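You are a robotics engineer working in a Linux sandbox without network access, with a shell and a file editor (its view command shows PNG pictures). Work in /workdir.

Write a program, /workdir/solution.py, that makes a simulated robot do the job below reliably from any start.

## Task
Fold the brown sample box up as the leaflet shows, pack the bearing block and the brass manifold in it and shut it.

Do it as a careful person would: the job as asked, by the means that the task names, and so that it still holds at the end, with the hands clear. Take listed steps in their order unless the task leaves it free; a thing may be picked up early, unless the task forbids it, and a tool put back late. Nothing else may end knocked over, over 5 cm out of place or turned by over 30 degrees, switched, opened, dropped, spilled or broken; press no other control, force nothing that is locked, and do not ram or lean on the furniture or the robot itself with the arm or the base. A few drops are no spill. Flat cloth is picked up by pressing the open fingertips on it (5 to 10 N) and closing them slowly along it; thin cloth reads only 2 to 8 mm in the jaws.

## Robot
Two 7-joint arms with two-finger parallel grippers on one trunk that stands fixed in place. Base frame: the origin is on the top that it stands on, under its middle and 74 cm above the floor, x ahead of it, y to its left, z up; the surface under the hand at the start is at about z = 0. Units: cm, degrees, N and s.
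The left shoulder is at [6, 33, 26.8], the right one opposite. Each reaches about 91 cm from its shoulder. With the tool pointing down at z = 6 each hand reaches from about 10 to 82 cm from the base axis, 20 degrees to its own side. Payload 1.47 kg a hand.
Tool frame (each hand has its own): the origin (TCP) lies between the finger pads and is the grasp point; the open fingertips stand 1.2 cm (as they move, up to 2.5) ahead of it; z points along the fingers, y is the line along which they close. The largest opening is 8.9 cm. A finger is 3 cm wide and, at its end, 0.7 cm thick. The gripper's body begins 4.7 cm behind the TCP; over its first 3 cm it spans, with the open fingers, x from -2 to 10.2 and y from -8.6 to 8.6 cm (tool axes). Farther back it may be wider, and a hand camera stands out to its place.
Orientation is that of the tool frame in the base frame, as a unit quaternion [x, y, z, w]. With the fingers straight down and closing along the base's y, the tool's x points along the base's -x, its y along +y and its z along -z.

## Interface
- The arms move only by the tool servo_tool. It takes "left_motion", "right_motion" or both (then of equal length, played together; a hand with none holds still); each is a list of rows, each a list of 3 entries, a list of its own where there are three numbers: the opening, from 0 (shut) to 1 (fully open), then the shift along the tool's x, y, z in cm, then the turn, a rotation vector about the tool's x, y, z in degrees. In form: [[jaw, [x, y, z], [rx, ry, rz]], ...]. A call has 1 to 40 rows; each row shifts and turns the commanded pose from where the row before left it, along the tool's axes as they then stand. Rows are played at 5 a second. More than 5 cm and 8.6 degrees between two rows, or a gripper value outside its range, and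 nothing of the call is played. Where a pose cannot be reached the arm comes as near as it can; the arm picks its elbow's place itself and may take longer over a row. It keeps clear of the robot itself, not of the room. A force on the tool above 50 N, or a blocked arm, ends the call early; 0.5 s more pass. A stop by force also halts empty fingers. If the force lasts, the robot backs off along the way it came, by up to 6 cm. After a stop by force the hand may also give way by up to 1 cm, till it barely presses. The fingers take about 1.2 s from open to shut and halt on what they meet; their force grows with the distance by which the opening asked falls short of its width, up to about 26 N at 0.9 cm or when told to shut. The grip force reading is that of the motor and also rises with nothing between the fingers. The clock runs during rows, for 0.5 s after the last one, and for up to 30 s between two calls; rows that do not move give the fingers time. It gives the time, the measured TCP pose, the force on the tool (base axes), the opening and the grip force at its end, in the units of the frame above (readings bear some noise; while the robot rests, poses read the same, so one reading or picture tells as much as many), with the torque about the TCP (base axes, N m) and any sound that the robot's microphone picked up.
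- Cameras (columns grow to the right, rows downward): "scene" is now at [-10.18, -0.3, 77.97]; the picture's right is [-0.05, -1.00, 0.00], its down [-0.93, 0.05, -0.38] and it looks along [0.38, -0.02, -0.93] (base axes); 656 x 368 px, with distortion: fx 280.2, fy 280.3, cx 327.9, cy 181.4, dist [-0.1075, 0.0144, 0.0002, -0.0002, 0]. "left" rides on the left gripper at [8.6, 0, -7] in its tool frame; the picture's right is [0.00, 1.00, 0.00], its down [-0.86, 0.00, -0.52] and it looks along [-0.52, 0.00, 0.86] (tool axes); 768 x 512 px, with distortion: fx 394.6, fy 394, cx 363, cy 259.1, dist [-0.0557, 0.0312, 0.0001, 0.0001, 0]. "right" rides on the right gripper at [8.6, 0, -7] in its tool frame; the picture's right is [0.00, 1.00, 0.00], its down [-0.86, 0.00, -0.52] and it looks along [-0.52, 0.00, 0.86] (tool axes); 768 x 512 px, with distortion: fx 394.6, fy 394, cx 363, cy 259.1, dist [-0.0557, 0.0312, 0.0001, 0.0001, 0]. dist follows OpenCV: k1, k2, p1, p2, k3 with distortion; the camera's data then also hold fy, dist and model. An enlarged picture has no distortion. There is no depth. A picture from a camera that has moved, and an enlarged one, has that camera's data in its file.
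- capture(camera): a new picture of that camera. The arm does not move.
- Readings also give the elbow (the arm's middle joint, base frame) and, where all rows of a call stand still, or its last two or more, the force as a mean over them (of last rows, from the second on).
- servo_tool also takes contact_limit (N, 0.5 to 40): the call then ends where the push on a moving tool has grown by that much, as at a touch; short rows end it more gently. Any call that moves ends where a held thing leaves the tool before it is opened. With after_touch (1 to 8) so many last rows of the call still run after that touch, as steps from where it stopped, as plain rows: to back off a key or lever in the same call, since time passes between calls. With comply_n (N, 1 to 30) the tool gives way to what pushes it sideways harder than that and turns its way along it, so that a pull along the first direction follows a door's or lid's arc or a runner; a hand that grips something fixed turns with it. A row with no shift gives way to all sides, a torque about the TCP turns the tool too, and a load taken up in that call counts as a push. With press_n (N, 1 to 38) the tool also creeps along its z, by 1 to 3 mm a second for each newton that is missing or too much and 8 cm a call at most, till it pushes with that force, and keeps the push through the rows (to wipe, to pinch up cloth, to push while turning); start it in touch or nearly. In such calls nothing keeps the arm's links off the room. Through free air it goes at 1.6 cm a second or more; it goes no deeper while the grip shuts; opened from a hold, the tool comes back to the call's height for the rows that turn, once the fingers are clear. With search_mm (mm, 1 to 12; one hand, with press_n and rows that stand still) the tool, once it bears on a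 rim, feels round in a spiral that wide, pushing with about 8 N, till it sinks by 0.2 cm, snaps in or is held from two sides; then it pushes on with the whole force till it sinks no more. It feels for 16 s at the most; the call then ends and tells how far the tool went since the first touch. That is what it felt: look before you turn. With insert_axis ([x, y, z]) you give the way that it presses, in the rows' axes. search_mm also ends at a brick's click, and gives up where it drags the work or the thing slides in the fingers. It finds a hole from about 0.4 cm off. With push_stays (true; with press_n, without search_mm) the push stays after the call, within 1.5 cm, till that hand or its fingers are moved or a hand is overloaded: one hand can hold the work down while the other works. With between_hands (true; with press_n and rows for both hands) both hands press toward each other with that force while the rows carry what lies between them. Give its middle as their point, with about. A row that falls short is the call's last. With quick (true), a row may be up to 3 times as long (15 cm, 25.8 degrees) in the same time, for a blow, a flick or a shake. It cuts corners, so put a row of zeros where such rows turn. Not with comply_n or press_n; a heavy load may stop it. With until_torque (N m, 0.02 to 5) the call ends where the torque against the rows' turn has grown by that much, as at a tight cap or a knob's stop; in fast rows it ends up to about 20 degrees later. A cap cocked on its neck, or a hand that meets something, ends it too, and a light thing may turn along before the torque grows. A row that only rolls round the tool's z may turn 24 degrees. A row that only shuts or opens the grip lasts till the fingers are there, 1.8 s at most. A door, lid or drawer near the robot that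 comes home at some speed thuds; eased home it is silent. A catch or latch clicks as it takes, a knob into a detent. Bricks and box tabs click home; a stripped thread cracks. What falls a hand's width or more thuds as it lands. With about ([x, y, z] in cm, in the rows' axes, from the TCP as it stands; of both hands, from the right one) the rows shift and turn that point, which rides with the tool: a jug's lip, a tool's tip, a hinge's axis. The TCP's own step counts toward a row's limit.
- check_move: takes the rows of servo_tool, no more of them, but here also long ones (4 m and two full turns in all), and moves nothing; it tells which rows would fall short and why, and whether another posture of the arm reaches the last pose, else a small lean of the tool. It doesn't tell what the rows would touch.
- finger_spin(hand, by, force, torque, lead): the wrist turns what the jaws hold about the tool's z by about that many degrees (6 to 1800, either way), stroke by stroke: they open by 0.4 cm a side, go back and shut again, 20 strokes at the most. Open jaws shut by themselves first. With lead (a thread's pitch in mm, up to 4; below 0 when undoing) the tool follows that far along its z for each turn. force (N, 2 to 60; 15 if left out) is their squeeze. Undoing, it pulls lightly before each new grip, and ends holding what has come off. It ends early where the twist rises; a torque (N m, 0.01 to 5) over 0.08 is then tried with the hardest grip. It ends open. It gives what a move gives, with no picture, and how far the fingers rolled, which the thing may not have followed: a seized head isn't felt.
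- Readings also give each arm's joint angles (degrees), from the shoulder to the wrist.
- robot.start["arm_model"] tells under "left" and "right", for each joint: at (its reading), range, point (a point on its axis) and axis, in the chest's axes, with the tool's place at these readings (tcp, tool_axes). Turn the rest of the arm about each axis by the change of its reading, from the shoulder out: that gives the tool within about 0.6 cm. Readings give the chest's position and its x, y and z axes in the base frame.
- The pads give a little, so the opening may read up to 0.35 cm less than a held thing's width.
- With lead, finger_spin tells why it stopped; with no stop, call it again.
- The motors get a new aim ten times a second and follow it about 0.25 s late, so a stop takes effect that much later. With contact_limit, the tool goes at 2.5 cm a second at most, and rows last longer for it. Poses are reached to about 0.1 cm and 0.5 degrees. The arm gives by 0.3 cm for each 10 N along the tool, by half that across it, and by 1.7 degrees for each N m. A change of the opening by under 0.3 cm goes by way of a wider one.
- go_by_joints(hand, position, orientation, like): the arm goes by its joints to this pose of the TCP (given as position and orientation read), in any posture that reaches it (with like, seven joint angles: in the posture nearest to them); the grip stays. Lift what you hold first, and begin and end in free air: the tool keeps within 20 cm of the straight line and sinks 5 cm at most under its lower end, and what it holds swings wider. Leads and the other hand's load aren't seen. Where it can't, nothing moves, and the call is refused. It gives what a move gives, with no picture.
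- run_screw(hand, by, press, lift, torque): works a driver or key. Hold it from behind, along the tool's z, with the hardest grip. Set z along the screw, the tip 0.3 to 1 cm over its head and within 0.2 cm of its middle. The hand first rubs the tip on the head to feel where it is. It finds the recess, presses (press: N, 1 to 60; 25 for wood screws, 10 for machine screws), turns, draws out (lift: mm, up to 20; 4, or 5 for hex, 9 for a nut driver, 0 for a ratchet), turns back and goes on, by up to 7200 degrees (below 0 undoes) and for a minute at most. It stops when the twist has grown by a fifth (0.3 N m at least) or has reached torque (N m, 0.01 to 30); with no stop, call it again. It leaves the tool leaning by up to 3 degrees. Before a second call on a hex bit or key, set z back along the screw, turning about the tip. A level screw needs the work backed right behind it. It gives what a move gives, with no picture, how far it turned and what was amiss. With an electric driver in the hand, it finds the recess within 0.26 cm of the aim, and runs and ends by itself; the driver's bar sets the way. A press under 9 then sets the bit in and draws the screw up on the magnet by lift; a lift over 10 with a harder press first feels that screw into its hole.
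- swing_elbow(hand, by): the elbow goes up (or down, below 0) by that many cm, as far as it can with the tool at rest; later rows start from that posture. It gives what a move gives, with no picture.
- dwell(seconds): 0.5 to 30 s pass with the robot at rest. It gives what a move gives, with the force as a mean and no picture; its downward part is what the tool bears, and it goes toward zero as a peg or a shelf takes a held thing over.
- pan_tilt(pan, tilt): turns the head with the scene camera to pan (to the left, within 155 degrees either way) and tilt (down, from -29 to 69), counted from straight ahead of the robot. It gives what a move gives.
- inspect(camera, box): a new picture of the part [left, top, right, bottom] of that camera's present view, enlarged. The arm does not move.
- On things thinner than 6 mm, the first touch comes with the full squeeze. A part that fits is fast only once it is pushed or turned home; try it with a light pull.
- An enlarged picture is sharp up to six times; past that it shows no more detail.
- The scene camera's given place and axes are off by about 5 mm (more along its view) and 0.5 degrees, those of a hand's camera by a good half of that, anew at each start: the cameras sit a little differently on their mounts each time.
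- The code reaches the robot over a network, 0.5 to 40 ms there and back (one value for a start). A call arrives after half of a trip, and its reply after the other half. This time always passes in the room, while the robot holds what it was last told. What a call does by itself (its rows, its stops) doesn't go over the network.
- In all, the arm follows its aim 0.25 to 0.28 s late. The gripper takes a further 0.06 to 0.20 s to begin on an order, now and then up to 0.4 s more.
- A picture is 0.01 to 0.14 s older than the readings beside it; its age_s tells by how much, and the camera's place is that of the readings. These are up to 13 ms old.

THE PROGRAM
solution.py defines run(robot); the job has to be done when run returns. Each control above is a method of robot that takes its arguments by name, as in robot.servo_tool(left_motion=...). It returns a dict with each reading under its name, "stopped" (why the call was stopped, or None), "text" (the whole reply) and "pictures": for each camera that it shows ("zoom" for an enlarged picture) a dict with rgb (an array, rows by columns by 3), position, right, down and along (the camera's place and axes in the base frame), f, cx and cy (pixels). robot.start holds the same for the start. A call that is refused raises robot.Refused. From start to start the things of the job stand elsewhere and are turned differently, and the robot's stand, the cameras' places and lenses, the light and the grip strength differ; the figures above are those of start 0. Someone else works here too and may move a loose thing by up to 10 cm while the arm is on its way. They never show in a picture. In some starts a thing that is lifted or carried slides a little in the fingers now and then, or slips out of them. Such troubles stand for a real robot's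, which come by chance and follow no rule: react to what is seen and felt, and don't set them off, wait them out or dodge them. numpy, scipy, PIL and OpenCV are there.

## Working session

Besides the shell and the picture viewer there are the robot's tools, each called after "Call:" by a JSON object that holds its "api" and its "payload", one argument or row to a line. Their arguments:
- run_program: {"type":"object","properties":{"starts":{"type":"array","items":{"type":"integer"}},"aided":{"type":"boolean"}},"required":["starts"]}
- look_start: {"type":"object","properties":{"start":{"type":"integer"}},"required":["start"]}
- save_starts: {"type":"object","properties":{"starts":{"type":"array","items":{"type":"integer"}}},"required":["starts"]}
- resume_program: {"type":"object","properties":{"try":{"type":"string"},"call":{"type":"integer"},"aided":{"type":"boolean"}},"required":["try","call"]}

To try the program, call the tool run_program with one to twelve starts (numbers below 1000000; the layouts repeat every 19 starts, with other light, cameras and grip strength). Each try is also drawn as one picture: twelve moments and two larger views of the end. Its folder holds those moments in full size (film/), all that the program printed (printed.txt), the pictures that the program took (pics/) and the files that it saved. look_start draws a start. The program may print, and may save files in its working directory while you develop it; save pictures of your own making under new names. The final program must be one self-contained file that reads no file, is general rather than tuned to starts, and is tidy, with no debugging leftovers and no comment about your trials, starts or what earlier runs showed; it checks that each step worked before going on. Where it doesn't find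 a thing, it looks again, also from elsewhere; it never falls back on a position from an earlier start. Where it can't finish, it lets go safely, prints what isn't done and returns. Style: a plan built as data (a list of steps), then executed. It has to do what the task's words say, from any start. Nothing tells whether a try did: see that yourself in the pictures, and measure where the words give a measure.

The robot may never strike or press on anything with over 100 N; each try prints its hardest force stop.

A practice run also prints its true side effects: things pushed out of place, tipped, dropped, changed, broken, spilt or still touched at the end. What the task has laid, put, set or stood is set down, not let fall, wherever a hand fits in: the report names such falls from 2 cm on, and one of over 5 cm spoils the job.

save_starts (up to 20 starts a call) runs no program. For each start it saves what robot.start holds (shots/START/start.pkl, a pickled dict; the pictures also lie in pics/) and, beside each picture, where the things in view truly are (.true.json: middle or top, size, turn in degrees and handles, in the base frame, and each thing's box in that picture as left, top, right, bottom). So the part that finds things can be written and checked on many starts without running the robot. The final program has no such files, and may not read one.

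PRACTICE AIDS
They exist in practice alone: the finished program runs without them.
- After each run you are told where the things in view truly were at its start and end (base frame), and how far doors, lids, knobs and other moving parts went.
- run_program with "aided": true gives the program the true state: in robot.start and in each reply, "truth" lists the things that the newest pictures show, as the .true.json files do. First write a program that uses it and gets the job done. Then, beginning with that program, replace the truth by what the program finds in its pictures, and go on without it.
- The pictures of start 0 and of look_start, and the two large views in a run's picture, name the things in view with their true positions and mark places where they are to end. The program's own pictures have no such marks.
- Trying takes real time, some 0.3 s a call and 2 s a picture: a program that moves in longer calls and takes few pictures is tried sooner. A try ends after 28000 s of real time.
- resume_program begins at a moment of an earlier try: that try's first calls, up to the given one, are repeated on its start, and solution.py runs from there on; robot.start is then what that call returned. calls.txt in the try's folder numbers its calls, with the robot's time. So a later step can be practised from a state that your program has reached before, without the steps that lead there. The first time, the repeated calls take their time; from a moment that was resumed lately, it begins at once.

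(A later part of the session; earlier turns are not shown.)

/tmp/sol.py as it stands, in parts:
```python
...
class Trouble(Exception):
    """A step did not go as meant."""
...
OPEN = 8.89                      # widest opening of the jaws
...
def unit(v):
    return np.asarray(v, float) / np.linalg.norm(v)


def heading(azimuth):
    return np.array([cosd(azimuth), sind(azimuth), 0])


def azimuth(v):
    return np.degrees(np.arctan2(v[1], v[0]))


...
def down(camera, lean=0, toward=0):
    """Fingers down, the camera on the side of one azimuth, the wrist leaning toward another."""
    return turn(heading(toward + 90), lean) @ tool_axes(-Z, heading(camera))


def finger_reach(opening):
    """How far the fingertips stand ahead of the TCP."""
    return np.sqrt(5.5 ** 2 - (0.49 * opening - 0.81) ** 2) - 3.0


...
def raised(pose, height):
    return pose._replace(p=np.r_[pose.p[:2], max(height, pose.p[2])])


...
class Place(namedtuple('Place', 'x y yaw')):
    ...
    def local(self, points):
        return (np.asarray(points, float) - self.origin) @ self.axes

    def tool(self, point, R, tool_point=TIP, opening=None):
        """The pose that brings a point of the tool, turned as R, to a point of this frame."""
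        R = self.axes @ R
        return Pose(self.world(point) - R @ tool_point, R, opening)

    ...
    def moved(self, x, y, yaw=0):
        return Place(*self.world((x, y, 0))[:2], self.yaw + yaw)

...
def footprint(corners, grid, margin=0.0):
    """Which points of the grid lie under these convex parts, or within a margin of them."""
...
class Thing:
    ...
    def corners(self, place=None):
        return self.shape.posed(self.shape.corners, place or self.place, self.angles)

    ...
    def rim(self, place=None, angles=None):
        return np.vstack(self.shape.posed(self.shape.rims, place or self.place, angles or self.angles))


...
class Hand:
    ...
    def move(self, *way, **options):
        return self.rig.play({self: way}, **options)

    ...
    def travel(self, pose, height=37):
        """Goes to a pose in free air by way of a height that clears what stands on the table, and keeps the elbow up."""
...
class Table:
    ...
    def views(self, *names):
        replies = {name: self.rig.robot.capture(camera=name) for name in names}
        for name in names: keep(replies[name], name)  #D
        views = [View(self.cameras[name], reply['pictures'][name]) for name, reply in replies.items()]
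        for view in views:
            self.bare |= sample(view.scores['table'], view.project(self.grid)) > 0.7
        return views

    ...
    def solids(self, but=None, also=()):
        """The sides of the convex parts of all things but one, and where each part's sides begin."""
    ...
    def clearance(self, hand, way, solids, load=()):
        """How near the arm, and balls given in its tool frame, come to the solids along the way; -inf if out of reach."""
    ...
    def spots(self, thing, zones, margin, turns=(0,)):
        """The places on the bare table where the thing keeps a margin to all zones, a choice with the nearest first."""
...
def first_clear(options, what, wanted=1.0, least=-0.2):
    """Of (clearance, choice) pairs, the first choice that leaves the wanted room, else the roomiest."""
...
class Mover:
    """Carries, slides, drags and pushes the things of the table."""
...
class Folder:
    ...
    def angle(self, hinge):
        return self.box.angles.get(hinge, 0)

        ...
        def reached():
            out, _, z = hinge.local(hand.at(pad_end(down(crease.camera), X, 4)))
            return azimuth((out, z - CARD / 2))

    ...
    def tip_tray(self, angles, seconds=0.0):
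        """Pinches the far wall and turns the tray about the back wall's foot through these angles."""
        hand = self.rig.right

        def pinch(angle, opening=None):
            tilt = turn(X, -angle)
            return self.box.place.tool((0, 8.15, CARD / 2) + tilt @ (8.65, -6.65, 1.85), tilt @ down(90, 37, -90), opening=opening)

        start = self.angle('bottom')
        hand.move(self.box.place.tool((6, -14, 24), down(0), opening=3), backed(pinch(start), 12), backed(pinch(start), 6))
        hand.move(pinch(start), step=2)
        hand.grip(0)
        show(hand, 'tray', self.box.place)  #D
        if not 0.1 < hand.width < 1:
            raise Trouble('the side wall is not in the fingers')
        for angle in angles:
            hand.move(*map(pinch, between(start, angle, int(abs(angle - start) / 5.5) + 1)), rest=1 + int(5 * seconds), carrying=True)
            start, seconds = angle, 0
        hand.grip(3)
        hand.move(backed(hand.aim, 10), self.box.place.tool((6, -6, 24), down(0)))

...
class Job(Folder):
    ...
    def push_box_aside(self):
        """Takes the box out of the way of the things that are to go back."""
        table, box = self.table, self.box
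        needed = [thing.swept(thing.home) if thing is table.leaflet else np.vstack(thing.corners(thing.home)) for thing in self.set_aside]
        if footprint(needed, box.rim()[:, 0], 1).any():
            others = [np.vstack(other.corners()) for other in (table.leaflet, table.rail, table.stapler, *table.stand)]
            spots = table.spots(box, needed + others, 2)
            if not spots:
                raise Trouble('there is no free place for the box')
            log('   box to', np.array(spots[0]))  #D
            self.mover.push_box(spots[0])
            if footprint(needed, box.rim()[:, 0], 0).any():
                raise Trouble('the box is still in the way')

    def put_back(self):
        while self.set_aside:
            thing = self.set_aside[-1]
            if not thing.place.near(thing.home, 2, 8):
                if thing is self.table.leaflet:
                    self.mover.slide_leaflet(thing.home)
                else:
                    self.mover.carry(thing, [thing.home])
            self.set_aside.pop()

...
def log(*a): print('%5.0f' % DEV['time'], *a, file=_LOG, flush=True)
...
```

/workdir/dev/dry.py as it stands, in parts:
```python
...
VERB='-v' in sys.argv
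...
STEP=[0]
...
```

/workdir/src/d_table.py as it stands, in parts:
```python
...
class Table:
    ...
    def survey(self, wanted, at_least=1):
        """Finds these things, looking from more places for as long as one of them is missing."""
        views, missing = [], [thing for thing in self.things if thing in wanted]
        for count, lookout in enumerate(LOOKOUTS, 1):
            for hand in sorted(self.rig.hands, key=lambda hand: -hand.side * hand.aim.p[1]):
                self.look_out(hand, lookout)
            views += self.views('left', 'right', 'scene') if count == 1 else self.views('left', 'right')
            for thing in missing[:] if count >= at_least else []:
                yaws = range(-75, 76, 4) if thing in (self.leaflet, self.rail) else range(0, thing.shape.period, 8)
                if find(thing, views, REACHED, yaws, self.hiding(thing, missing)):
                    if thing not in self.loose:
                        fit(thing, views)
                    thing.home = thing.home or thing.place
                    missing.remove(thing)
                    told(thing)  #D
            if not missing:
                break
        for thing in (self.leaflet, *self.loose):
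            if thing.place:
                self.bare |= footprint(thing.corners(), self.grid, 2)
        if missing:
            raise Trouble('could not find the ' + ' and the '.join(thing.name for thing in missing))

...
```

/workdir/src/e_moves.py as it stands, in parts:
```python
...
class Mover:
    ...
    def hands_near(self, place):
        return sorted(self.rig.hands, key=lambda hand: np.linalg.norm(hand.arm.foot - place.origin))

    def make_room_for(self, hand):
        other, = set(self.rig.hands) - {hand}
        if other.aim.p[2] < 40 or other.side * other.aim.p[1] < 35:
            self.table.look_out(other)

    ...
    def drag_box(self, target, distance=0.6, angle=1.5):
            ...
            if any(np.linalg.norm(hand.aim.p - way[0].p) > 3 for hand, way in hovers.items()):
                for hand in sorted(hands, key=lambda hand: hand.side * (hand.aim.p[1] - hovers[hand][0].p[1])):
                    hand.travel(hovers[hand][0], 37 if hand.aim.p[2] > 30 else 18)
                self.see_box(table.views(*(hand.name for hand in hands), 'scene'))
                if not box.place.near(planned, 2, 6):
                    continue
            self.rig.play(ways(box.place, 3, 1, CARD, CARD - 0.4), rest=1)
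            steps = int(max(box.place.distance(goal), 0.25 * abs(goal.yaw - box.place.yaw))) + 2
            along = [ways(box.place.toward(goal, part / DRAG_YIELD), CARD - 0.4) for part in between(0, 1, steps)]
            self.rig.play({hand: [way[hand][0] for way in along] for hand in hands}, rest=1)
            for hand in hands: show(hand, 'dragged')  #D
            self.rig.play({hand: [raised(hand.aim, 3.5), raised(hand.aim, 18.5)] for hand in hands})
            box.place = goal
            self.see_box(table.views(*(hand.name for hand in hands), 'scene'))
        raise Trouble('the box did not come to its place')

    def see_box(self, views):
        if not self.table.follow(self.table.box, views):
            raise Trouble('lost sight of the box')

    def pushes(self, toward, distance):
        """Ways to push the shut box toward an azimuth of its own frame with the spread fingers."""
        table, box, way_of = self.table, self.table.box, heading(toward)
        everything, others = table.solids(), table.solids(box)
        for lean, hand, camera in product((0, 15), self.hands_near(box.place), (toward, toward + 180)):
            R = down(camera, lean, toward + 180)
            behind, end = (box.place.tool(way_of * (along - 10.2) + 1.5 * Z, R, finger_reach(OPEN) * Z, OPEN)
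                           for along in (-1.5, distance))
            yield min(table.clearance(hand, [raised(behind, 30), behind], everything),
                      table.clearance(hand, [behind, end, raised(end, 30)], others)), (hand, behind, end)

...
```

```bash
cd /workdir; cat dev/dry.py dev/build.py; ls runs | tail -20
```

```text
"""Kinematic dry run with real survey pictures."""
import sys,os,subprocess,inspect,time
os.makedirs('/tmp/dry',exist_ok=True); os.chdir('/tmp/dry')
exec(open('/tmp/sol.py').read())
VERB='-v' in sys.argv
def stack(): 
    f=sys._getframe(); out=[]
    while f: out.append(f); f=f.f_back
    return {f.f_code.co_name:f for f in out}
class Fake:
    class Refused(Exception): pass
    def __init__(s,n):
        s.n=n; s.start=pickle.load(open('/workdir/shots/%d/start.pkl'%n,'rb')); s.r=_slim(s.start); s.t=0; s.pics=[2,3,1,4,5]; s.worst={}; s.bad=[]
        s.arm={h:Linkage(s.start['arm_model'][h],np.array(s.start['chest position'])) for h in('left','right')}
        s.q={h:np.array(s.start[h+'_joint angles']) for h in s.arm}; s.w={h:OPEN for h in s.arm}
        s.cmd={h:Pose(np.array(s.start[h+'_position']),Rotation.from_quat(s.start[h+'_orientation']).as_matrix()) for h in s.arm}
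    def reply(s):
        S=stack()
        for h in s.arm:
            w=s.w[h]
            if w<0.05:
                if 'carry' in S and S['carry'].f_locals['hand'].name==h and 'way' in S['carry'].f_locals: w=S['carry'].f_locals['way'][0].opening
                elif 'slide_leaflet' in S or 'tip_tray' in S: w=0.3
            s.r.update({h+'_position':s.cmd[h].p,h+'_orientation':Rotation.from_matrix(s.cmd[h].R).as_quat(),h+'_joint angles':s.q[h],h+'_gripper_width':w,
                h+'_contact_force':(12*S['lift_edge'].f_locals['hinge'].axes[:,0] if 'lift_edge' in S else 30*Z)})
        s.r.update(time=s.t,stopped=None,text='',heard='click, click'); return dict(s.r)
    def servo_tool(s,left_motion=None,right_motion=None,**kw):
        rows={h:m for h,m in(('left',left_motion),('right',right_motion)) if m}; n=len(next(iter(rows.values()))); assert 1<=n<=40
        S=stack(); T=JOB.table; solids={}
        for t in T.things+T.stand:
            if t.place is None or t is T.box or (t is T.leaflet and 'slide_leaflet' in S) or ('carry' in S and S['carry'].f_locals['thing'] is t): continue
            if t in(T.block,T.manifold) and 'push_box' in S: continue
            c=t.corners(); parts=[np.vstack([c[0],c[0]*(1,1,0)])] if len(c)==1 else c; sides=[ConvexHull(p).equations for p in parts]
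            solids[t.name+str(len(solids))]=(np.vstack(sides),np.cumsum([0]+[len(p) for p in sides[:-1]]))
        for i in range(n):
            for h,m in rows.items():
                j,d,r=m[i]; assert np.linalg.norm(d)<=5 and np.linalg.norm(r)<=8.6 and 0<=j<=1,m[i]
                p,R,_=s.cmd[h]; s.cmd[h]=Pose(p+R@d,R@Rotation.from_rotvec(np.radians(r)).as_matrix()); s.w[h]=j*OPEN
                q=s.arm[h].solve(s.cmd[h],s.q[h])
                if q is None:
                    s.bad.append((STEP[0],h,s.cmd[h].p.round().tolist(),s.q[h].round().tolist())); q=s.arm[h].posture(s.cmd[h])
                if q is not None: s.q[h]=q
            B={h:s.arm[h].balls(s.q[h],s.w[h]) for h in s.arm}
            def rec(k,v):
                if v<s.worst.get((STEP[0],k),99): s.worst[STEP[0],k]=v
            for h in rows:
                for k,(sides,starts) in solids.items(): rec(h[0]+'-'+k[:-1],(np.maximum.reduceat(B[h][:,:3]@sides[:,:3].T+sides[:,3],starts,axis=1).min(axis=1)-B[h][:,3]).min())
                rec(h[0]+'-q7',(175-abs(s.q[h][6]))/10); rec(h[0]+'-q4',(181-s.q[h][3])/5); rec(h[0]+'-q3',(60-abs(s.q[h][2]))/10)
            a,b=B.values(); rec('hands',(np.linalg.norm(a[:,None,:3]-b[:,:3],axis=2)-a[:,3:]-b[:,3]).min())
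        s.t+=0.2*n+0.5; return s.reply()
    def go_by_joints(s,hand,position,orientation,like):
        s.q[hand]=np.array(like); s.cmd[hand]=Pose(np.array(position),Rotation.from_quat(orientation).as_matrix()); s.t+=3; return s.reply()
    def swing_elbow(s,hand,by):
        q=s.arm[hand].posture(s.cmd[hand]); s.t+=2
        if q is not None and abs(q[6]-s.q[hand][6])<150: s.q[hand]=q
        return s.reply()
    def pan_tilt(s,**kw): return s.reply()
    def dwell(s,seconds): s.t+=seconds; return s.reply()
    def capture(s,camera):
        f='/workdir/runs/055_start%d/p%02d'%(s.n,s.pics.pop(0)); d=pickle.load(open(f+'.pkl','rb')); d['rgb']=cv2.imread(f+'.png')[...,::-1]
        return dict(pictures={camera:d})
keep=lambda *a:None
_views=Table.views
Table.views=lambda t,*n:_views(t,*n) if t.rig.robot.r.pics else []
Table.follow=lambda *a:True
_fit=fit
def fit(thing,views,*a,**k): return _fit(thing,views,*a,**k) if views else 1.0
guess_hinge=lambda *a:None
STEP=[0]
def skipped(job,number,step):
    global JOB; JOB=job; STEP[0]=number; log('== %d %s cpu %.0f'%(number,step.name,time.process_time()))
for n in map(int,[a for a in sys.argv[1:] if a.isdigit()]):
    _LOG=open('log%d.txt'%n,'w'); F=Fake(n); t0=time.process_time(); print('--- layout',n)
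    run(F); print('sim %.0f s, cpu %.0f s'%(F.t,time.process_time()-t0))
    for k in sorted({k for k,_ in F.worst}):
        w={n:v for (m,n),v in F.worst.items() if m==k and v<1.2}
        if w: print('  ',k,PLAN[k].name,' '.join('%s %.1f'%x for x in w.items()))
    for b in F.bad[:3]: print('   UNREACHED',b)
    if F.bad: print('   unreached in steps',sorted({b[0] for b in F.bad}))
"""build.py final | build.py [stop=N] [resume=RUN:STEP] [extra=file] [out=file]"""
import sys,glob,pickle,base64,zlib,re
opt=dict((a.split('=')+[''])[:2] for a in sys.argv[1:])
src=''.join(open(f).read() for f in sorted(glob.glob('/workdir/src/[a-g]_*.py')))
if 'final' in opt:
    src=''.join(l for l in src.splitlines(True) if not l.rstrip().endswith('#D'))
else:
    src+=open('/workdir/src/z_dev.py').read()
    if 'stop' in opt: src+="DEV['stop']=%s\n"%opt['stop']
    if 'resume' in opt:
        r,n=opt['resume'].split(':'); f,=glob.glob('/workdir/runs/%s*/state%02d.pkl'%(r,int(n))); raw=open(f,'rb').read()
        src+="DEV['resume']=pickle.loads(zlib.decompress(base64.b64decode(%r)))\n"%base64.b64encode(zlib.compress(raw))
        print('resume',f.split('/')[-2],'call',pickle.loads(raw)['dev']['calls'])
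    if 'extra' in opt: src+=open(opt['extra']).read()
compile(src,'solution.py','exec')
open(opt.get('out','/workdir/solution.py'),'w').write(src); print(len(src.splitlines()),'lines')
051_start14
051_start16
051_start5
051_start6
051_start8
052_start13
053_start13
054_start13
055_start0
055_start1
055_start10
055_start11
055_start14
055_start16
055_start2
055_start5
055_start6
055_start7
055_start8
055_start9
```

```bash
cd /workdir; python dev/build.py out=/tmp/sol.py; (python dev/dry.py 1 0 > /tmp/d1.txt 2>&1 &) ; sleep 1; tail -12 /tmp/dry/log2.txt; sed -n 1,200p dev/e19.py | head -80
```

```text
1676 lines
  679 TROUBLE found no way to push the box aside
  679     l tip [ 0. 30. 25.] err [ 0. -0. -0.] F [ 0  0 30] w 0.0 [ 25 -42  14 144  10  78 123]
  679     r tip [ -0. -22.  25.] err [-0. -0.  0.] F [ 0  0 30] w 0.0 [-40 -60  16 151  14  88  57]
  679    box to [ 54. -40.  -0.]
  679 TROUBLE found no way to push the box aside
  679     l tip [ 0. 30. 25.] err [ 0. -0. -0.] F [ 0  0 30] w 0.0 [ 25 -42  14 144  10  78 123]
  679     r tip [ -0. -22.  25.] err [-0. -0.  0.] F [ 0  0 30] w 0.0 [-40 -60  16 151  14  88  57]
  679    box to [ 54. -40.  -0.]
  679 TROUBLE found no way to push the box aside
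  679     l tip [ 0. 30. 25.] err [ 0. -0. -0.] F [ 0  0 30] w 0.0 [ 25 -42  14 144  10  78 123]
  679     r tip [ -0. -22.  25.] err [-0. -0.  0.] F [ 0  0 30] w 0.0 [-40 -60  16 151  14  88  57]
  679 END call 596 real 20
def run(robot):
    b=Bot(robot); g='right'; h='left'; lidframe(b,g+' scene')
    b.goto(g,*swing(b,31,12)); b.move(g,[(*swing(b,31,7),3/OPEN),swing(b,31)]); b.grip(g,0); b.show(g,'pinch',True)
    b.move(g,[swing(b,a) for a in np.linspace(31,0,7)],rest=1); b.show(g,0,True); b.grip(g,3/OPEN); b.grip(g,3/OPEN)
    b.move(g,[swing(b,0,9)]); b.angles(g+' scene',update=True)
    R=down(0,45,-90); low=np.array([4,-7.85,5.85+0.46]); log(b.arm[g].natural(*b.W(low,R)))
    b.goto(g,*b.W(low+[0,-2,14],R))
    b.move(g,[(*b.W(low+[0,-1,5],R),0),b.W(low+[0,0,1],R),b.W(low,R),b.W(low-[0,0,0.2],R)],rest=3); lean_on(b,g,25); b.show(g,'',True); b.angles(g)
    x=-2.5
    def S(bw,ps,r,lam=25):
        t=np.array([8.15,0.15])+5.55*np.array([cosd(bw),sind(bw)])+r*np.array([cosd(ps),sind(ps)])+0.15*np.array([sind(ps),-cosd(ps)])
        e=0.65*np.array([cosd(lam),-sind(lam)]); n=np.array([sind(ps),-cosd(ps)])
        t=t+e*np.clip(e@n*8,-1,1)
        return b.W([x,t[0],t[1]],down(180,lam,90))
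    for p in (b.W([x,31,22],down(180,50,90)),S(35,35,13,60),S(90,115,10,40)): log(b.arm[h].natural(*p))
    b.angles('scene')
```

```bash
cd /workdir; python - <<'E'
import re
s=open('src/e_moves.py').read()
a=s.index("    def pushes(self, toward, distance):"); b=s.index("\n\nDRAG_YIELD")
new='''    def pushes(self, target):
        """Ways to push the shut box with the spread fingers along one of its axes, on its way to the target."""
        table, box = self.table, self.table.box
        everything, others = table.solids(), table.solids(box)
        obstacles = [np.vstack(thing.corners()) for thing in (table.leaflet, table.rail, table.stapler, *table.stand)]
        for shift in np.diag(box.place.local(target.origin))[1::-1]:
            distance, toward, corner = np.linalg.norm(shift), azimuth(shift), box.place.moved(*shift[:2])
            passed = np.vstack([box.rim(a.toward(b, part))[:, 0] for a, b in ((box.place, corner), (corner, target)) for part in (0.5, 1)])
            if distance < 1.5 or footprint(obstacles, passed, 0.5).any():
                continue
            for lean, hand, camera in product((0, 15, -12), self.hands_near(box.place), (toward, toward + 180)):
                R = down(camera, lean, toward + 180)
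                behind, end = (box.place.tool(heading(toward) * (along - 10.2) + 1.5 * Z, R, finger_reach(OPEN) * Z, OPEN)
                               for along in (-1.7, distance))
                yield min(table.clearance(hand, [raised(behind, 30), behind], everything),
                          table.clearance(hand, [behind, end, raised(end, 30)], others)), (hand, behind, end, corner)

    def push_box(self, targets):
        """Pushes the shut box once, toward the first of the targets that can be reached."""
        options = (option for target in targets for option in self.pushes(target))
        hand, behind, end, place = first_clear(options, 'push the box aside', 0.6)
        log('   push', hand.name, np.array(place), end.R[:, 0], end.R[:, 2])  #D
        self.make_room_for(hand)
        hand.travel(raised(behind, 10))
        hand.move(behind, end, step=1.2)
        hand.move(end._replace(p=end.p + unit(behind.p - end.p)), raised(end, 22))
        self.table.box.place = place
        self.see_box(self.table.views(hand.name, 'scene'))
'''
s=s[:a]+new+s[b:]
open('src/e_moves.py','w').write(s)
s=open('src/g_job.py').read()
a=s.index("        if footprint(needed, box.rim()[:, 0], 1).any():"); b=s.index("    def put_back")
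new='''        others = [np.vstack(other.corners()) for other in (table.leaflet, table.rail, table.stapler, *table.stand)]
        for _ in range(5):
            if not footprint(needed, box.rim()[:, 0], 0.7).any():
                return
            self.mover.push_box(table.spots(box, needed + others, 1.5))
        raise Trouble('the box is still in the way')

'''
s=s[:a]+new+s[b:]
open('src/g_job.py','w').write(s)
s=open('src/f_fold.py').read()
s=s.replace("""        start = self.angle('bottom')
""","""        start = self.angle('bottom')
        self.mover.make_room_for(hand)
""")
open('src/f_fold.py','w').write(s)
s=open('dev/dry.py').read()
s=s.replace("if v<s.worst.get((STEP[0],k),99): s.worst[STEP[0],k]=v","if v<s.worst.get((STEP[0],k),99): s.worst[STEP[0],k]=v; s.where[STEP[0],k]=[T.box.place.local(s.cmd[h].p).round().astype(int).tolist() for h in rows] if T.box.place else ''").replace("s.worst={};","s.worst={}; s.where={};")
s=s.replace("' '.join('%s %.1f'%x for x in w.items())","' '.join('%s %.1f'%x+(str(F.where[k,x[0]]).replace(' ','') if VERB and x[1]<0.5 else '') for x in w.items())")
open('dev/dry.py','w').write(s)
E
pkill -f dry.py; python dev/build.py out=/tmp/sol.py; python dev/dry.py -v 1 & python dev/dry.py 6 > /tmp/d6.txt 2>&1; wait; cat /tmp/d6.txt; grep -E "push|carry|slide|TROUBLE|tight" /tmp/dry/log1.txt /tmp/dry/log6.txt
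```

```text
1678 lines
--- layout 1
Trying to push the box aside: found no way to push the box aside.
Trying to push the box aside: found no way to push the box aside.
Trying to push the box aside: found no way to push the box aside.
Not done: push the box aside; put back what was moved; take the hands away.
sim 760 s, cpu 12 s
   0 look over the table l-q3 0.8
   1 move the leaflet away l-q3 0.8
   2 clear the work area l-q4 0.7
   3 lay the blank out l-q4 1.1 l-q3 -2.6[[11,35,2],[14,10,2]] r-post -1.3[[16,12,11]] r-q4 1.2 r-q3 -2.7[[16,12,2]]
   4 fold up the near side wall l-post -5.2[[-13,0,3]] l-q7 0.3[[-13,2,10]] l-q3 -3.9[[-12,0,3]]
   5 fold up the far side wall r-q3 1.1 hands 0.9 l-leaflet -0.1[[13,0,3]] l-q3 0.3[[0,21,2],[0,0,2]]
   6 fold in the far back ear l-leaflet 0.8 l-q3 1.1
   7 fold in the far front ear r-leaflet 0.8 l-q4 1.0 l-q3 -4.6[[0,7,2]]
   9 fold in the near front ear l-q4 0.9 l-q3 -4.3[[0,7,3]] r-q4 0.6
   10 fold in the near back ear l-post 0.1[[-13,11,10]] l-q3 -0.5[[-13,11,3]]
   11 straighten the near side wall l-post 0.7
   12 fold up the front wall r-q4 0.6 l-q3 -4.4[[0,7,2]]
   15 fold the back wall l-q4 1.0 l-q3 -4.2[[0,7,3]] r-q3 -3.6[[9,0,4]]
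   16 fold the far wing hands -0.2[[10,24,3]] l-leaflet -0.0[[12,24,3]]
   17 fold the near wing l-q7 0.3[[-4,24,5]] l-q3 0.9 hands 0.3[[-5,24,5]]
   18 fold the flap l-q4 1.2 hands -0.7[[0,27,6]]
   19 set the box on its bottom r-q3 -4.7[[9,0,4]]
   21 pack the manifold l-bearing block 0.8 l-q7 0.3[[-4,0,7]] l-q3 1.0
   22 shut the box r-q4 0.6 hands 1.1 l-q3 -5.1[[1,4,11],[1,-13,5]]
   UNREACHED (4, 'left', [14.0, -1.0, 7.0], [59.0, -13.0, 22.0, 153.0, -2.0, 38.0, 172.0])
   UNREACHED (4, 'left', [14.0, -1.0, 3.0], [59.0, -13.0, 22.0, 153.0, -2.0, 38.0, 172.0])
   UNREACHED (4, 'left', [15.0, -1.0, 3.0], [59.0, -13.0, 22.0, 153.0, -2.0, 38.0, 172.0])
   unreached in steps [4, 9, 12, 22]
--- layout 6
Trying to push the box aside: the left arm does not reach [ 38. -16.  10.].
Trying to push the box aside: the left arm does not reach [ 38. -16.  10.].
Trying to push the box aside: the left arm does not reach [ 38. -16.  10.].
Not done: push the box aside; put back what was moved; take the hands away.
sim 729 s, cpu 24 s
   0 look over the table l-q3 0.9 r-q3 0.9
   1 move the leaflet away l-q3 0.9 r-q4 0.8 r-q3 0.9
   3 lay the blank out l-q3 1.0
   4 fold up the near side wall l-post -1.6 l-q7 0.3 l-q3 0.8
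   5 fold up the far side wall l-leaflet -0.1 hands 0.9
   7 fold in the far front ear r-rail 0.3 l-q3 -4.6
   9 fold in the near front ear r-q4 0.6
   10 fold in the near back ear l-post 0.1 l-q3 -4.4 r-q3 -2.3
   11 straighten the near side wall l-post 0.7
   12 fold up the front wall r-q4 0.7 r-q3 -1.9 l-q3 -4.4
   15 fold the back wall l-q4 1.0 l-q3 -4.2 r-q3 -4.2
   16 fold the far wing hands -0.2
   17 fold the near wing l-q7 0.3 l-q3 0.9 hands 0.3
   18 fold the flap hands -0.7
   19 set the box on its bottom r-q3 -4.6
   21 pack the manifold l-bearing block 0.8 l-post 0.0 l-q3 -1.0
   22 shut the box r-rail -0.7 r-q3 -5.2 hands 1.0 l-q3 -5.2
   UNREACHED (4, 'left', [14.0, -3.0, 6.0], [29.0, -12.0, 52.0, 149.0, 6.0, 38.0, 166.0])
   UNREACHED (4, 'left', [14.0, -3.0, 3.0], [29.0, -12.0, 52.0, 149.0, 6.0, 38.0, 166.0])
   UNREACHED (4, 'left', [14.0, -3.0, 3.0], [29.0, -12.0, 52.0, 149.0, 6.0, 38.0, 166.0])
   unreached in steps [4, 9, 22]
/tmp/dry/log1.txt:   18    slide left [-2.   20.   13.14] [-0.17 -0.94 -0.3 ] [-0.47  0.34 -0.81] [50.35 -0.58 -0.16]
/tmp/dry/log1.txt:   45    carry manifold left [ 30.    42.   -13.06] lift 7 2 z [ 0.  0. -1.]
/tmp/dry/log1.txt:  662    tight 0.57 to carry the bearing block
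/tmp/dry/log1.txt:  671    tight 0.57 to carry the bearing block
/tmp/dry/log1.txt:  671    carry bearing block right [ 28.59 -16.    90.  ] lift 11 2 z [ 0.    0.34 -0.94]
/tmp/dry/log1.txt:  681    tight 0.73 to carry the manifold
/tmp/dry/log1.txt:  690    tight 0.73 to carry the manifold
/tmp/dry/log1.txt:  690    carry manifold left [ 21.99 -16.    90.  ] lift 15 4 z [-0.   -0.26 -0.97]
/tmp/dry/log1.txt:  760 == 23 push the box aside cpu 12
/tmp/dry/log1.txt:  760 TROUBLE found no way to push the box aside
/tmp/dry/log1.txt:  760 TROUBLE found no way to push the box aside
/tmp/dry/log1.txt:  760 TROUBLE found no way to push the box aside
/tmp/dry/log6.txt:   16    slide right [ -2.   -20.    13.14] [-0.35  0.71 -0.61] [-0.35 -0.71 -0.61] [ 65.82   8.77 -45.05]
/tmp/dry/log6.txt:   50    carry stapler left [60.   52.   32.34] lift 7 2 z [ 0.  0. -1.]
/tmp/dry/log6.txt:   71    carry bearing block left [66.   36.   10.31] lift 20 2 z [ 0.  0. -1.]
/tmp/dry/log6.txt:  626    tight 0.57 to carry the bearing block
/tmp/dry/log6.txt:  634    tight 0.57 to carry the bearing block
/tmp/dry/log6.txt:  634    carry bearing block left [ 29.1 -16.  -90. ] lift 15 2 z [ 0.   -0.34 -0.94]
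/tmp/dry/log6.txt:  646    tight 0.73 to carry the manifold
/tmp/dry/log6.txt:  652    tight 0.73 to carry the manifold
/tmp/dry/log6.txt:  652    carry manifold left [ 22.5 -16.   90. ] lift 15 4 z [ 0.   -0.26 -0.97]
/tmp/dry/log6.txt:  725 == 23 push the box aside cpu 22
/tmp/dry/log6.txt:  725    tight -0.06 to push the box aside
/tmp/dry/log6.txt:  725    push left [  2. -16.   0.] [-0.97 -0.    0.26] [-0.26  0.   -0.97]
/tmp/dry/log6.txt:  729 TROUBLE the left arm does not reach [ 38. -16.  10.]
/tmp/dry/log6.txt:  729    tight -0.06 to push the box aside
/tmp/dry/log6.txt:  729    push left [  2. -16.   0.] [-0.97 -0.    0.26] [-0.26  0.   -0.97]
/tmp/dry/log6.txt:  729 TROUBLE the left arm does not reach [ 38. -16.  10.]
/tmp/dry/log6.txt:  729    tight -0.06 to push the box aside
/tmp/dry/log6.txt:  729    push left [  2. -16.   0.] [-0.97 -0.    0.26] [-0.26  0.   -0.97]
/tmp/dry/log6.txt:  729 TROUBLE the left arm does not reach [ 38. -16.  10.]
```

```bash
cd /workdir; cat > /tmp/x.py <<'E'
_fc=first_clear
def first_clear(options,what,*a):
    if 'push' in what:
        options=list(options)[:40]
        for c,o in options: print('%.2f'%c,o[0].name,o[1].p,o[1].R[:,0],np.array(o[3]))
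        raise SystemExit
    return _fc(options,what,*a)
_pb=Mover.push_box
def pb(s,t): print(np.array(t)[:8], s.table.box.place, s.table.box.angles, s.table.box.rim()[:,0].min(0),s.table.box.rim()[:,0].max(0)); _pb(s,t)
Mover.push_box=pb
E
python dev/build.py out=/tmp/sol.py extra=/tmp/x.py; python dev/dry.py 1; python dev/dry.py 6
```

```text
1688 lines
--- layout 1
[[ 48. -40.  -0.]
 [ 48. -46.  -0.]
 [ 36. -54.  -0.]
 [ 42. -54.  -0.]
 [ 48. -52.  -0.]] Place(x=np.float64(25.49436918428415), y=np.float64(-16.0), yaw=np.float64(-8.881784197001252e-15)) {'near wall': 86, 'far wall': 86, 'far back ear': 88, 'far front ear': 88, 'near front ear': 88, 'near back ear': 88, 'strip': 86, 'inner': 93, 'front': 89.5, 'bottom': 0, 'far wing': 92, 'near wing': 92, 'flap': 88, 'back': 88, 'lid': 92} [ 16.33 -24.35   0.  ] [34.66 -7.51  5.9 ]
--- layout 6
[[  2. -16.   0.]
 [ 52.  68.   0.]
 [ 58.  68.   0.]] Place(x=np.float64(26.0), y=np.float64(-16.0), yaw=np.float64(1.0658141036401503e-14)) {'near wall': 86, 'far wall': 86, 'far back ear': 88, 'far front ear': 88, 'near front ear': 88, 'near back ear': 88, 'strip': 86, 'inner': 93, 'front': 89.5, 'bottom': 0, 'far wing': 92, 'near wing': 92, 'flap': 88, 'back': 88, 'lid': 92} [ 16.83 -24.35   0.  ] [35.17 -7.51  5.9 ]
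-inf right [ 37.9 -16.    2.7] [-1. -0.  0.] [  2. -16.   0.]
-inf right [ 37.9 -16.    2.7] [ 1. -0.  0.] [  2. -16.   0.]
-0.45 left [ 37.9 -16.    2.7] [-1. -0.  0.] [  2. -16.   0.]
-0.52 left [ 37.9 -16.    2.7] [ 1. -0.  0.] [  2. -16.   0.]
-inf right [ 38.21 -16.     2.66] [-0.97 -0.    0.26] [  2. -16.   0.]
-inf right [ 38.21 -16.     2.66] [ 0.97 -0.   -0.26] [  2. -16.   0.]
-0.06 left [ 38.21 -16.     2.66] [-0.97 -0.    0.26] [  2. -16.   0.]
-0.06 left [ 38.21 -16.     2.66] [ 0.97 -0.   -0.26] [  2. -16.   0.]
-inf right [ 37.65 -16.     2.68] [-0.98 -0.   -0.21] [  2. -16.   0.]
-inf right [ 37.65 -16.     2.68] [ 0.98 -0.    0.21] [  2. -16.   0.]
-3.27 left [ 37.65 -16.     2.68] [-0.98 -0.   -0.21] [  2. -16.   0.]
-3.26 left [ 37.65 -16.     2.68] [ 0.98 -0.    0.21] [  2. -16.   0.]
-inf right [ 26.  -27.9   2.7] [-0.  1.  0.] [26. 68.  0.]
-inf right [ 26.  -27.9   2.7] [ 0. -1.  0.] [26. 68.  0.]
-inf left [ 26.  -27.9   2.7] [-0.  1.  0.] [26. 68.  0.]
-inf left [ 26.  -27.9   2.7] [ 0. -1.  0.] [26. 68.  0.]
-inf right [ 26.   -28.21   2.66] [-0.    0.97  0.26] [26. 68.  0.]
-inf right [ 26.   -28.21   2.66] [ 0.   -0.97 -0.26] [26. 68.  0.]
-inf left [ 26.   -28.21   2.66] [-0.    0.97  0.26] [26. 68.  0.]
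-inf left [ 26.   -28.21   2.66] [ 0.   -0.97 -0.26] [26. 68.  0.]
-inf right [ 26.   -27.65   2.68] [-0.    0.98 -0.21] [26. 68.  0.]
-inf right [ 26.   -27.65   2.68] [ 0.   -0.98  0.21] [26. 68.  0.]
-inf left [ 26.   -27.65   2.68] [-0.    0.98 -0.21] [26. 68.  0.]
-inf left [ 26.   -27.65   2.68] [ 0.   -0.98  0.21] [26. 68.  0.]
-inf right [ 26.  -27.9   2.7] [-0.  1.  0.] [26. 68.  0.]
-inf right [ 26.  -27.9   2.7] [ 0. -1.  0.] [26. 68.  0.]
-inf left [ 26.  -27.9   2.7] [-0.  1.  0.] [26. 68.  0.]
-inf left [ 26.  -27.9   2.7] [ 0. -1.  0.] [26. 68.  0.]
-inf right [ 26.   -28.21   2.66] [-0.    0.97  0.26] [26. 68.  0.]
-inf right [ 26.   -28.21   2.66] [ 0.   -0.97 -0.26] [26. 68.  0.]
-inf left [ 26.   -28.21   2.66] [-0.    0.97  0.26] [26. 68.  0.]
-inf left [ 26.   -28.21   2.66] [ 0.   -0.97 -0.26] [26. 68.  0.]
-inf right [ 26.   -27.65   2.68] [-0.    0.98 -0.21] [26. 68.  0.]
-inf right [ 26.   -27.65   2.68] [ 0.   -0.98  0.21] [26. 68.  0.]
-inf left [ 26.   -27.65   2.68] [-0.    0.98 -0.21] [26. 68.  0.]
-inf left [ 26.   -27.65   2.68] [ 0.   -0.98  0.21] [26. 68.  0.]
```

```bash
cd /workdir; python - <<'E'
s=open('src/d_table.py').read()
s=s.replace("        for thing in (self.leaflet, *self.loose):\n            if thing.place:","        for thing in (self.leaflet, self.box, *self.loose):\n            if thing.place:")
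open('src/d_table.py','w').write(s)
E
python dev/build.py out=/tmp/sol.py; python dev/dry.py 1 0 2 5 8 9 > /tmp/d1.txt 2>&1 & python dev/dry.py 6 7 10 11 14 16 > /tmp/d6.txt 2>&1; wait; cat /tmp/d1.txt /tmp/d6.txt | grep -vE "^   +([3-9]|1[0-9]|22) |UNREACHED|^   0 " | sed -E 's/ [lr]-q3 -?[0-9.]+//g' | grep -vE "^ +[0-9]+ [a-z ]+$"; grep -E "push (l|r)|TROUBLE|tight.*(push|slide|stapler|drag)" /tmp/dry/log*.txt | cut -c10-
```

```text
1678 lines
--- layout 1
The box is folded, packed and shut.
sim 801 s, cpu 14 s
   2 clear the work area l-q4 0.7
   21 pack the manifold l-bearing block 0.8 l-q7 0.3
   23 push the box aside r-leaflet 0.6
   unreached in steps [4, 9, 12, 22]
--- layout 0
Trying to push the box aside: the box is still in the way.
Trying to push the box aside: the box is still in the way.
Trying to push the box aside: the box is still in the way.
Not done: push the box aside; put back what was moved; take the hands away.
sim 908 s, cpu 111 s
   20 pack the bearing block r-stapler 0.7
   21 pack the manifold l-bearing block 0.8 l-post 1.2
   23 push the box aside l-post 0.2 r-stapler 0.2
   unreached in steps [4, 9]
--- layout 2
The box is folded, packed and shut.
sim 730 s, cpu 14 s
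   2 clear the work area l-q4 0.8
   20 pack the bearing block r-stapler 0.5
   21 pack the manifold l-bearing block 0.8 l-q7 0.3
   unreached in steps [4, 9, 22]
--- layout 5
Trying to pack the manifold: found no way to carry the manifold.
Trying to pack the manifold: found no way to carry the manifold.
Trying to pack the manifold: found no way to carry the manifold.
Not done: pack the manifold; shut the box; push the box aside; put back what was moved; take the hands away.
sim 623 s, cpu 13 s
   unreached in steps [4, 9]
--- layout 8
Trying to look over the table: could not find the manifold.
Trying to look over the table: could not find the leaflet and the rail and the box and the stapler and the bearing block and the manifold.
Trying to look over the table: could not find the leaflet and the rail and the box and the stapler and the bearing block and the manifold.
Not done: look over the table; move the leaflet away; clear the work area; lay the blank out; fold up the near side wall; fold up the far side wall; fold in the far back ear; fold in the far front ear; straighten the far side wall; fold in the near front ear; fold in the near back ear; straighten the near side wall; fold up the front wall; roll the inner wall over the ears; click the tabs home; fold the back wall; fold the far wing; fold the near wing; fold the flap; set the box on its bottom; pack the bearing block; pack the manifold; shut the box; push the box aside; put back what was moved; take the hands away.
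sim 100 s, cpu 3 s
--- layout 9
Trying to pack the manifold: found no way to carry the manifold.
Trying to pack the manifold: found no way to carry the manifold.
Trying to pack the manifold: found no way to carry the manifold.
Not done: pack the manifold; shut the box; push the box aside; put back what was moved; take the hands away.
sim 614 s, cpu 14 s
   20 pack the bearing block r-stapler 0.5
   unreached in steps [4, 9]
--- layout 6
Trying to push the box aside: the box is still in the way.
Trying to push the box aside: the box is still in the way.
Trying to push the box aside: the box is still in the way.
Not done: push the box aside; put back what was moved; take the hands away.
sim 966 s, cpu 102 s
   1 move the leaflet away r-q4 0.8
   21 pack the manifold l-bearing block 0.8 l-post 0.0
   23 push the box aside l-post 1.0
   unreached in steps [4, 9, 22]
--- layout 7
Trying to push the box aside: the box is still in the way.
Trying to push the box aside: the box is still in the way.
Trying to push the box aside: the box is still in the way.
Not done: push the box aside; put back what was moved; take the hands away.
sim 964 s, cpu 76 s
   21 pack the manifold l-bearing block 0.8 l-q7 0.4
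   23 push the box aside l-post 1.0
   unreached in steps [4, 9, 12, 22]
--- layout 10
Trying to move the leaflet away: found no way to carry the bearing block.
Trying to move the leaflet away: found no way to carry the bearing block.
Trying to move the leaflet away: found no way to carry the bearing block.
Not done: move the leaflet away; clear the work area; lay the blank out; fold up the near side wall; fold up the far side wall; fold in the far back ear; fold in the far front ear; straighten the far side wall; fold in the near front ear; fold in the near back ear; straighten the near side wall; fold up the front wall; roll the inner wall over the ears; click the tabs home; fold the back wall; fold the far wing; fold the near wing; fold the flap; set the box on its bottom; pack the bearing block; pack the manifold; shut the box; push the box aside; put back what was moved; take the hands away.
sim 19 s, cpu 3 s
--- layout 11
The box is folded, packed and shut.
sim 800 s, cpu 21 s
   21 pack the manifold l-bearing block 0.8 l-q7 0.4
   23 push the box aside r-q4 1.0
   unreached in steps [4, 9, 12, 21, 22]
--- layout 14
The box is folded, packed and shut.
sim 773 s, cpu 26 s
   1 move the leaflet away r-rail 0.4
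   21 pack the manifold l-bearing block 0.8 l-q7 0.3
   unreached in steps [4, 9, 22]
--- layout 16
Trying to pack the manifold: found no way to carry the manifold.
Trying to pack the manifold: found no way to carry the manifold.
Trying to pack the manifold: found no way to carry the manifold.
Not done: pack the manifold; shut the box; push the box aside; put back what was moved; take the hands away.
sim 701 s, cpu 12 s
   20 pack the bearing block r-stapler 0.9
   unreached in steps [4, 9, 12]
log0.txt:  722    push right [ 24. -16.   0.] [-1.  0.  0.] [ 0.  0. -1.]
log0.txt:  736    tight -0.06 to push the box aside
log0.txt:  736    push right [ 22. -16.   0.] [ 0.97 -0.   -0.26] [-0.26  0.   -0.97]
log0.txt:  746    tight 0.17 to push the box aside
log0.txt:  746    push left [ 24. -16.   0.] [ 0.98  0.   -0.21] [-0.21  0.   -0.98]
log0.txt:  758    tight -0.06 to push the box aside
log0.txt:  758    push right [ 22. -16.   0.] [ 0.97 -0.   -0.26] [-0.26  0.   -0.97]
log0.txt:  770    tight 0.17 to push the box aside
log0.txt:  770    push left [ 24. -16.   0.] [ 0.98  0.   -0.21] [-0.21  0.   -0.98]
log0.txt:  782 TROUBLE the box is still in the way
log0.txt:  783    tight -0.06 to push the box aside
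log0.txt:  783    push right [ 22. -16.   0.] [ 0.97 -0.   -0.26] [-0.26  0.   -0.97]
log0.txt:  798    tight 0.17 to push the box aside
log0.txt:  798    push left [ 24. -16.   0.] [ 0.98  0.   -0.21] [-0.21  0.   -0.98]
log0.txt:  810    tight -0.06 to push the box aside
log0.txt:  810    push right [ 22. -16.   0.] [ 0.97 -0.   -0.26] [-0.26  0.   -0.97]
log0.txt:  822    tight 0.17 to push the box aside
log0.txt:  822    push left [ 24. -16.   0.] [ 0.98  0.   -0.21] [-0.21  0.   -0.98]
log0.txt:  834    tight -0.06 to push the box aside
log0.txt:  834    push right [ 22. -16.   0.] [ 0.97 -0.   -0.26] [-0.26  0.   -0.97]
log0.txt:  846 TROUBLE the box is still in the way
log0.txt:  847    tight 0.17 to push the box aside
log0.txt:  847    push left [ 24. -16.   0.] [ 0.98  0.   -0.21] [-0.21  0.   -0.98]
log0.txt:  858    tight -0.06 to push the box aside
log0.txt:  858    push right [ 22. -16.   0.] [ 0.97 -0.   -0.26] [-0.26  0.   -0.97]
log0.txt:  870    tight 0.17 to push the box aside
log0.txt:  870    push left [ 24. -16.   0.] [ 0.98  0.   -0.21] [-0.21  0.   -0.98]
log0.txt:  882    tight -0.06 to push the box aside
log0.txt:  882    push right [ 22. -16.   0.] [ 0.97 -0.   -0.26] [-0.26  0.   -0.97]
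log0.txt:  894    tight 0.17 to push the box aside
log0.txt:  894    push left [ 24. -16.   0.] [ 0.98  0.   -0.21] [-0.21  0.   -0.98]
log0.txt:  906 TROUBLE the box is still in the way
log1.txt:  760    tight -0.06 to push the box aside
log1.txt:  760    push right [ 10. -16.  -0.] [-0.97  0.    0.26] [-0.26  0.   -0.97]
log10.txt:   19 TROUBLE found no way to carry the bearing block
log10.txt:   19 TROUBLE found no way to carry the bearing block
log10.txt:   19 TROUBLE found no way to carry the bearing block
log11.txt:  760    tight -0.06 to push the box aside
log11.txt:  760    push right [ 12. -16.  -0.] [-1.  0.  0.] [ 0.  0. -1.]
log14.txt:  723    tight -0.06 to push the box aside
log14.txt:  723    push right [ 16. -16.  -0.] [ 1. -0.  0.] [ 0.  0. -1.]
log14.txt:  738    tight -0.06 to push the box aside
log14.txt:  738    push right [ 14. -16.  -0.] [-0.97  0.    0.26] [-0.26  0.   -0.97]
log16.txt:  700 TROUBLE found no way to carry the manifold
log16.txt:  701 TROUBLE found no way to carry the manifold
log16.txt:  701 TROUBLE found no way to carry the manifold
log2.txt:  693    push right [ 24. -16.  -0.] [-1.  0.  0.] [ 0.  0. -1.]
log5.txt:  622 TROUBLE found no way to carry the manifold
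log5.txt:  623 TROUBLE found no way to carry the manifold
log5.txt:  623 TROUBLE found no way to carry the manifold
log6.txt:  725    push right [ 24. -16.   0.] [-1. -0.  0.] [ 0.  0. -1.]
log6.txt:  739    tight 0.30 to push the box aside
log6.txt:  739    push left [ 28. -16.   0.] [-0.98 -0.    0.21] [-0.21 -0.   -0.98]
log6.txt:  754    push right [ 24. -16.   0.] [-1. -0.  0.] [ 0.  0. -1.]
log6.txt:  770    tight 0.30 to push the box aside
log6.txt:  770    push left [ 28. -16.   0.] [-0.98 -0.    0.21] [-0.21 -0.   -0.98]
log6.txt:  786    push right [ 24. -16.   0.] [-1. -0.  0.] [ 0.  0. -1.]
log6.txt:  802 TROUBLE the box is still in the way
log6.txt:  803    tight 0.30 to push the box aside
log6.txt:  803    push left [ 28. -16.   0.] [-0.98 -0.    0.21] [-0.21 -0.   -0.98]
log6.txt:  819    push right [ 24. -16.   0.] [-1. -0.  0.] [ 0.  0. -1.]
log6.txt:  835    tight 0.30 to push the box aside
log6.txt:  835    push left [ 28. -16.   0.] [-0.98 -0.    0.21] [-0.21 -0.   -0.98]
log6.txt:  851    push right [ 24. -16.   0.] [-1. -0.  0.] [ 0.  0. -1.]
log6.txt:  867    tight 0.30 to push the box aside
log6.txt:  867    push left [ 28. -16.   0.] [-0.98 -0.    0.21] [-0.21 -0.   -0.98]
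log6.txt:  883 TROUBLE the box is still in the way
log6.txt:  885    push right [ 24. -16.   0.] [-1. -0.  0.] [ 0.  0. -1.]
log6.txt:  900    tight 0.30 to push the box aside
log6.txt:  900    push left [ 28. -16.   0.] [-0.98 -0.    0.21] [-0.21 -0.   -0.98]
log6.txt:  917    push right [ 24. -16.   0.] [-1. -0.  0.] [ 0.  0. -1.]
log6.txt:  933    tight 0.30 to push the box aside
log6.txt:  933    push left [ 28. -16.   0.] [-0.98 -0.    0.21] [-0.21 -0.   -0.98]
log6.txt:  949    push right [ 24. -16.   0.] [-1. -0.  0.] [ 0.  0. -1.]
log6.txt:  965 TROUBLE the box is still in the way
log7.txt:  717    push right [ 24. -16.   0.] [-1. -0.  0.] [ 0.  0. -1.]
log7.txt:  731    tight 0.30 to push the box aside
log7.txt:  731    push left [ 30. -16.   0.] [-0.98 -0.    0.21] [-0.21 -0.   -0.98]
log7.txt:  747    push right [ 24. -16.   0.] [-1. -0.  0.] [ 0.  0. -1.]
log7.txt:  763    tight 0.30 to push the box aside
log7.txt:  763    push left [ 30. -16.   0.] [-0.98 -0.    0.21] [-0.21 -0.   -0.98]
log7.txt:  780    push right [ 24. -16.   0.] [-1. -0.  0.] [ 0.  0. -1.]
log7.txt:  796 TROUBLE the box is still in the way
log7.txt:  797    tight 0.30 to push the box aside
log7.txt:  797    push left [ 30. -16.   0.] [-0.98 -0.    0.21] [-0.21 -0.   -0.98]
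log7.txt:  813    push right [ 24. -16.   0.] [-1. -0.  0.] [ 0.  0. -1.]
log7.txt:  830    tight 0.30 to push the box aside
log7.txt:  830    push left [ 30. -16.   0.] [-0.98 -0.    0.21] [-0.21 -0.   -0.98]
log7.txt:  846    push right [ 24. -16.   0.] [-1. -0.  0.] [ 0.  0. -1.]
log7.txt:  863    tight 0.30 to push the box aside
log7.txt:  863    push left [ 30. -16.   0.] [-0.98 -0.    0.21] [-0.21 -0.   -0.98]
log7.txt:  879 TROUBLE the box is still in the way
log7.txt:  880    push right [ 24. -16.   0.] [-1. -0.  0.] [ 0.  0. -1.]
log7.txt:  897    tight 0.30 to push the box aside
log7.txt:  897    push left [ 30. -16.   0.] [-0.98 -0.    0.21] [-0.21 -0.   -0.98]
log7.txt:  913    push right [ 24. -16.   0.] [-1. -0.  0.] [ 0.  0. -1.]
log7.txt:  930    tight 0.30 to push the box aside
log7.txt:  930    push left [ 30. -16.   0.] [-0.98 -0.    0.21] [-0.21 -0.   -0.98]
log7.txt:  946    push right [ 24. -16.   0.] [-1. -0.  0.] [ 0.  0. -1.]
log7.txt:  963 TROUBLE the box is still in the way
log8.txt:   39 TROUBLE could not find the manifold
log8.txt:   70 TROUBLE could not find the leaflet and the rail and the box and the stapler and the bearing block and the manifold
log8.txt:  100 TROUBLE could not find the leaflet and the rail and the box and the stapler and the bearing block and the manifold
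log9.txt:  613 TROUBLE found no way to carry the manifold
log9.txt:  614 TROUBLE found no way to carry the manifold
log9.txt:  614 TROUBLE found no way to carry the manifold
```

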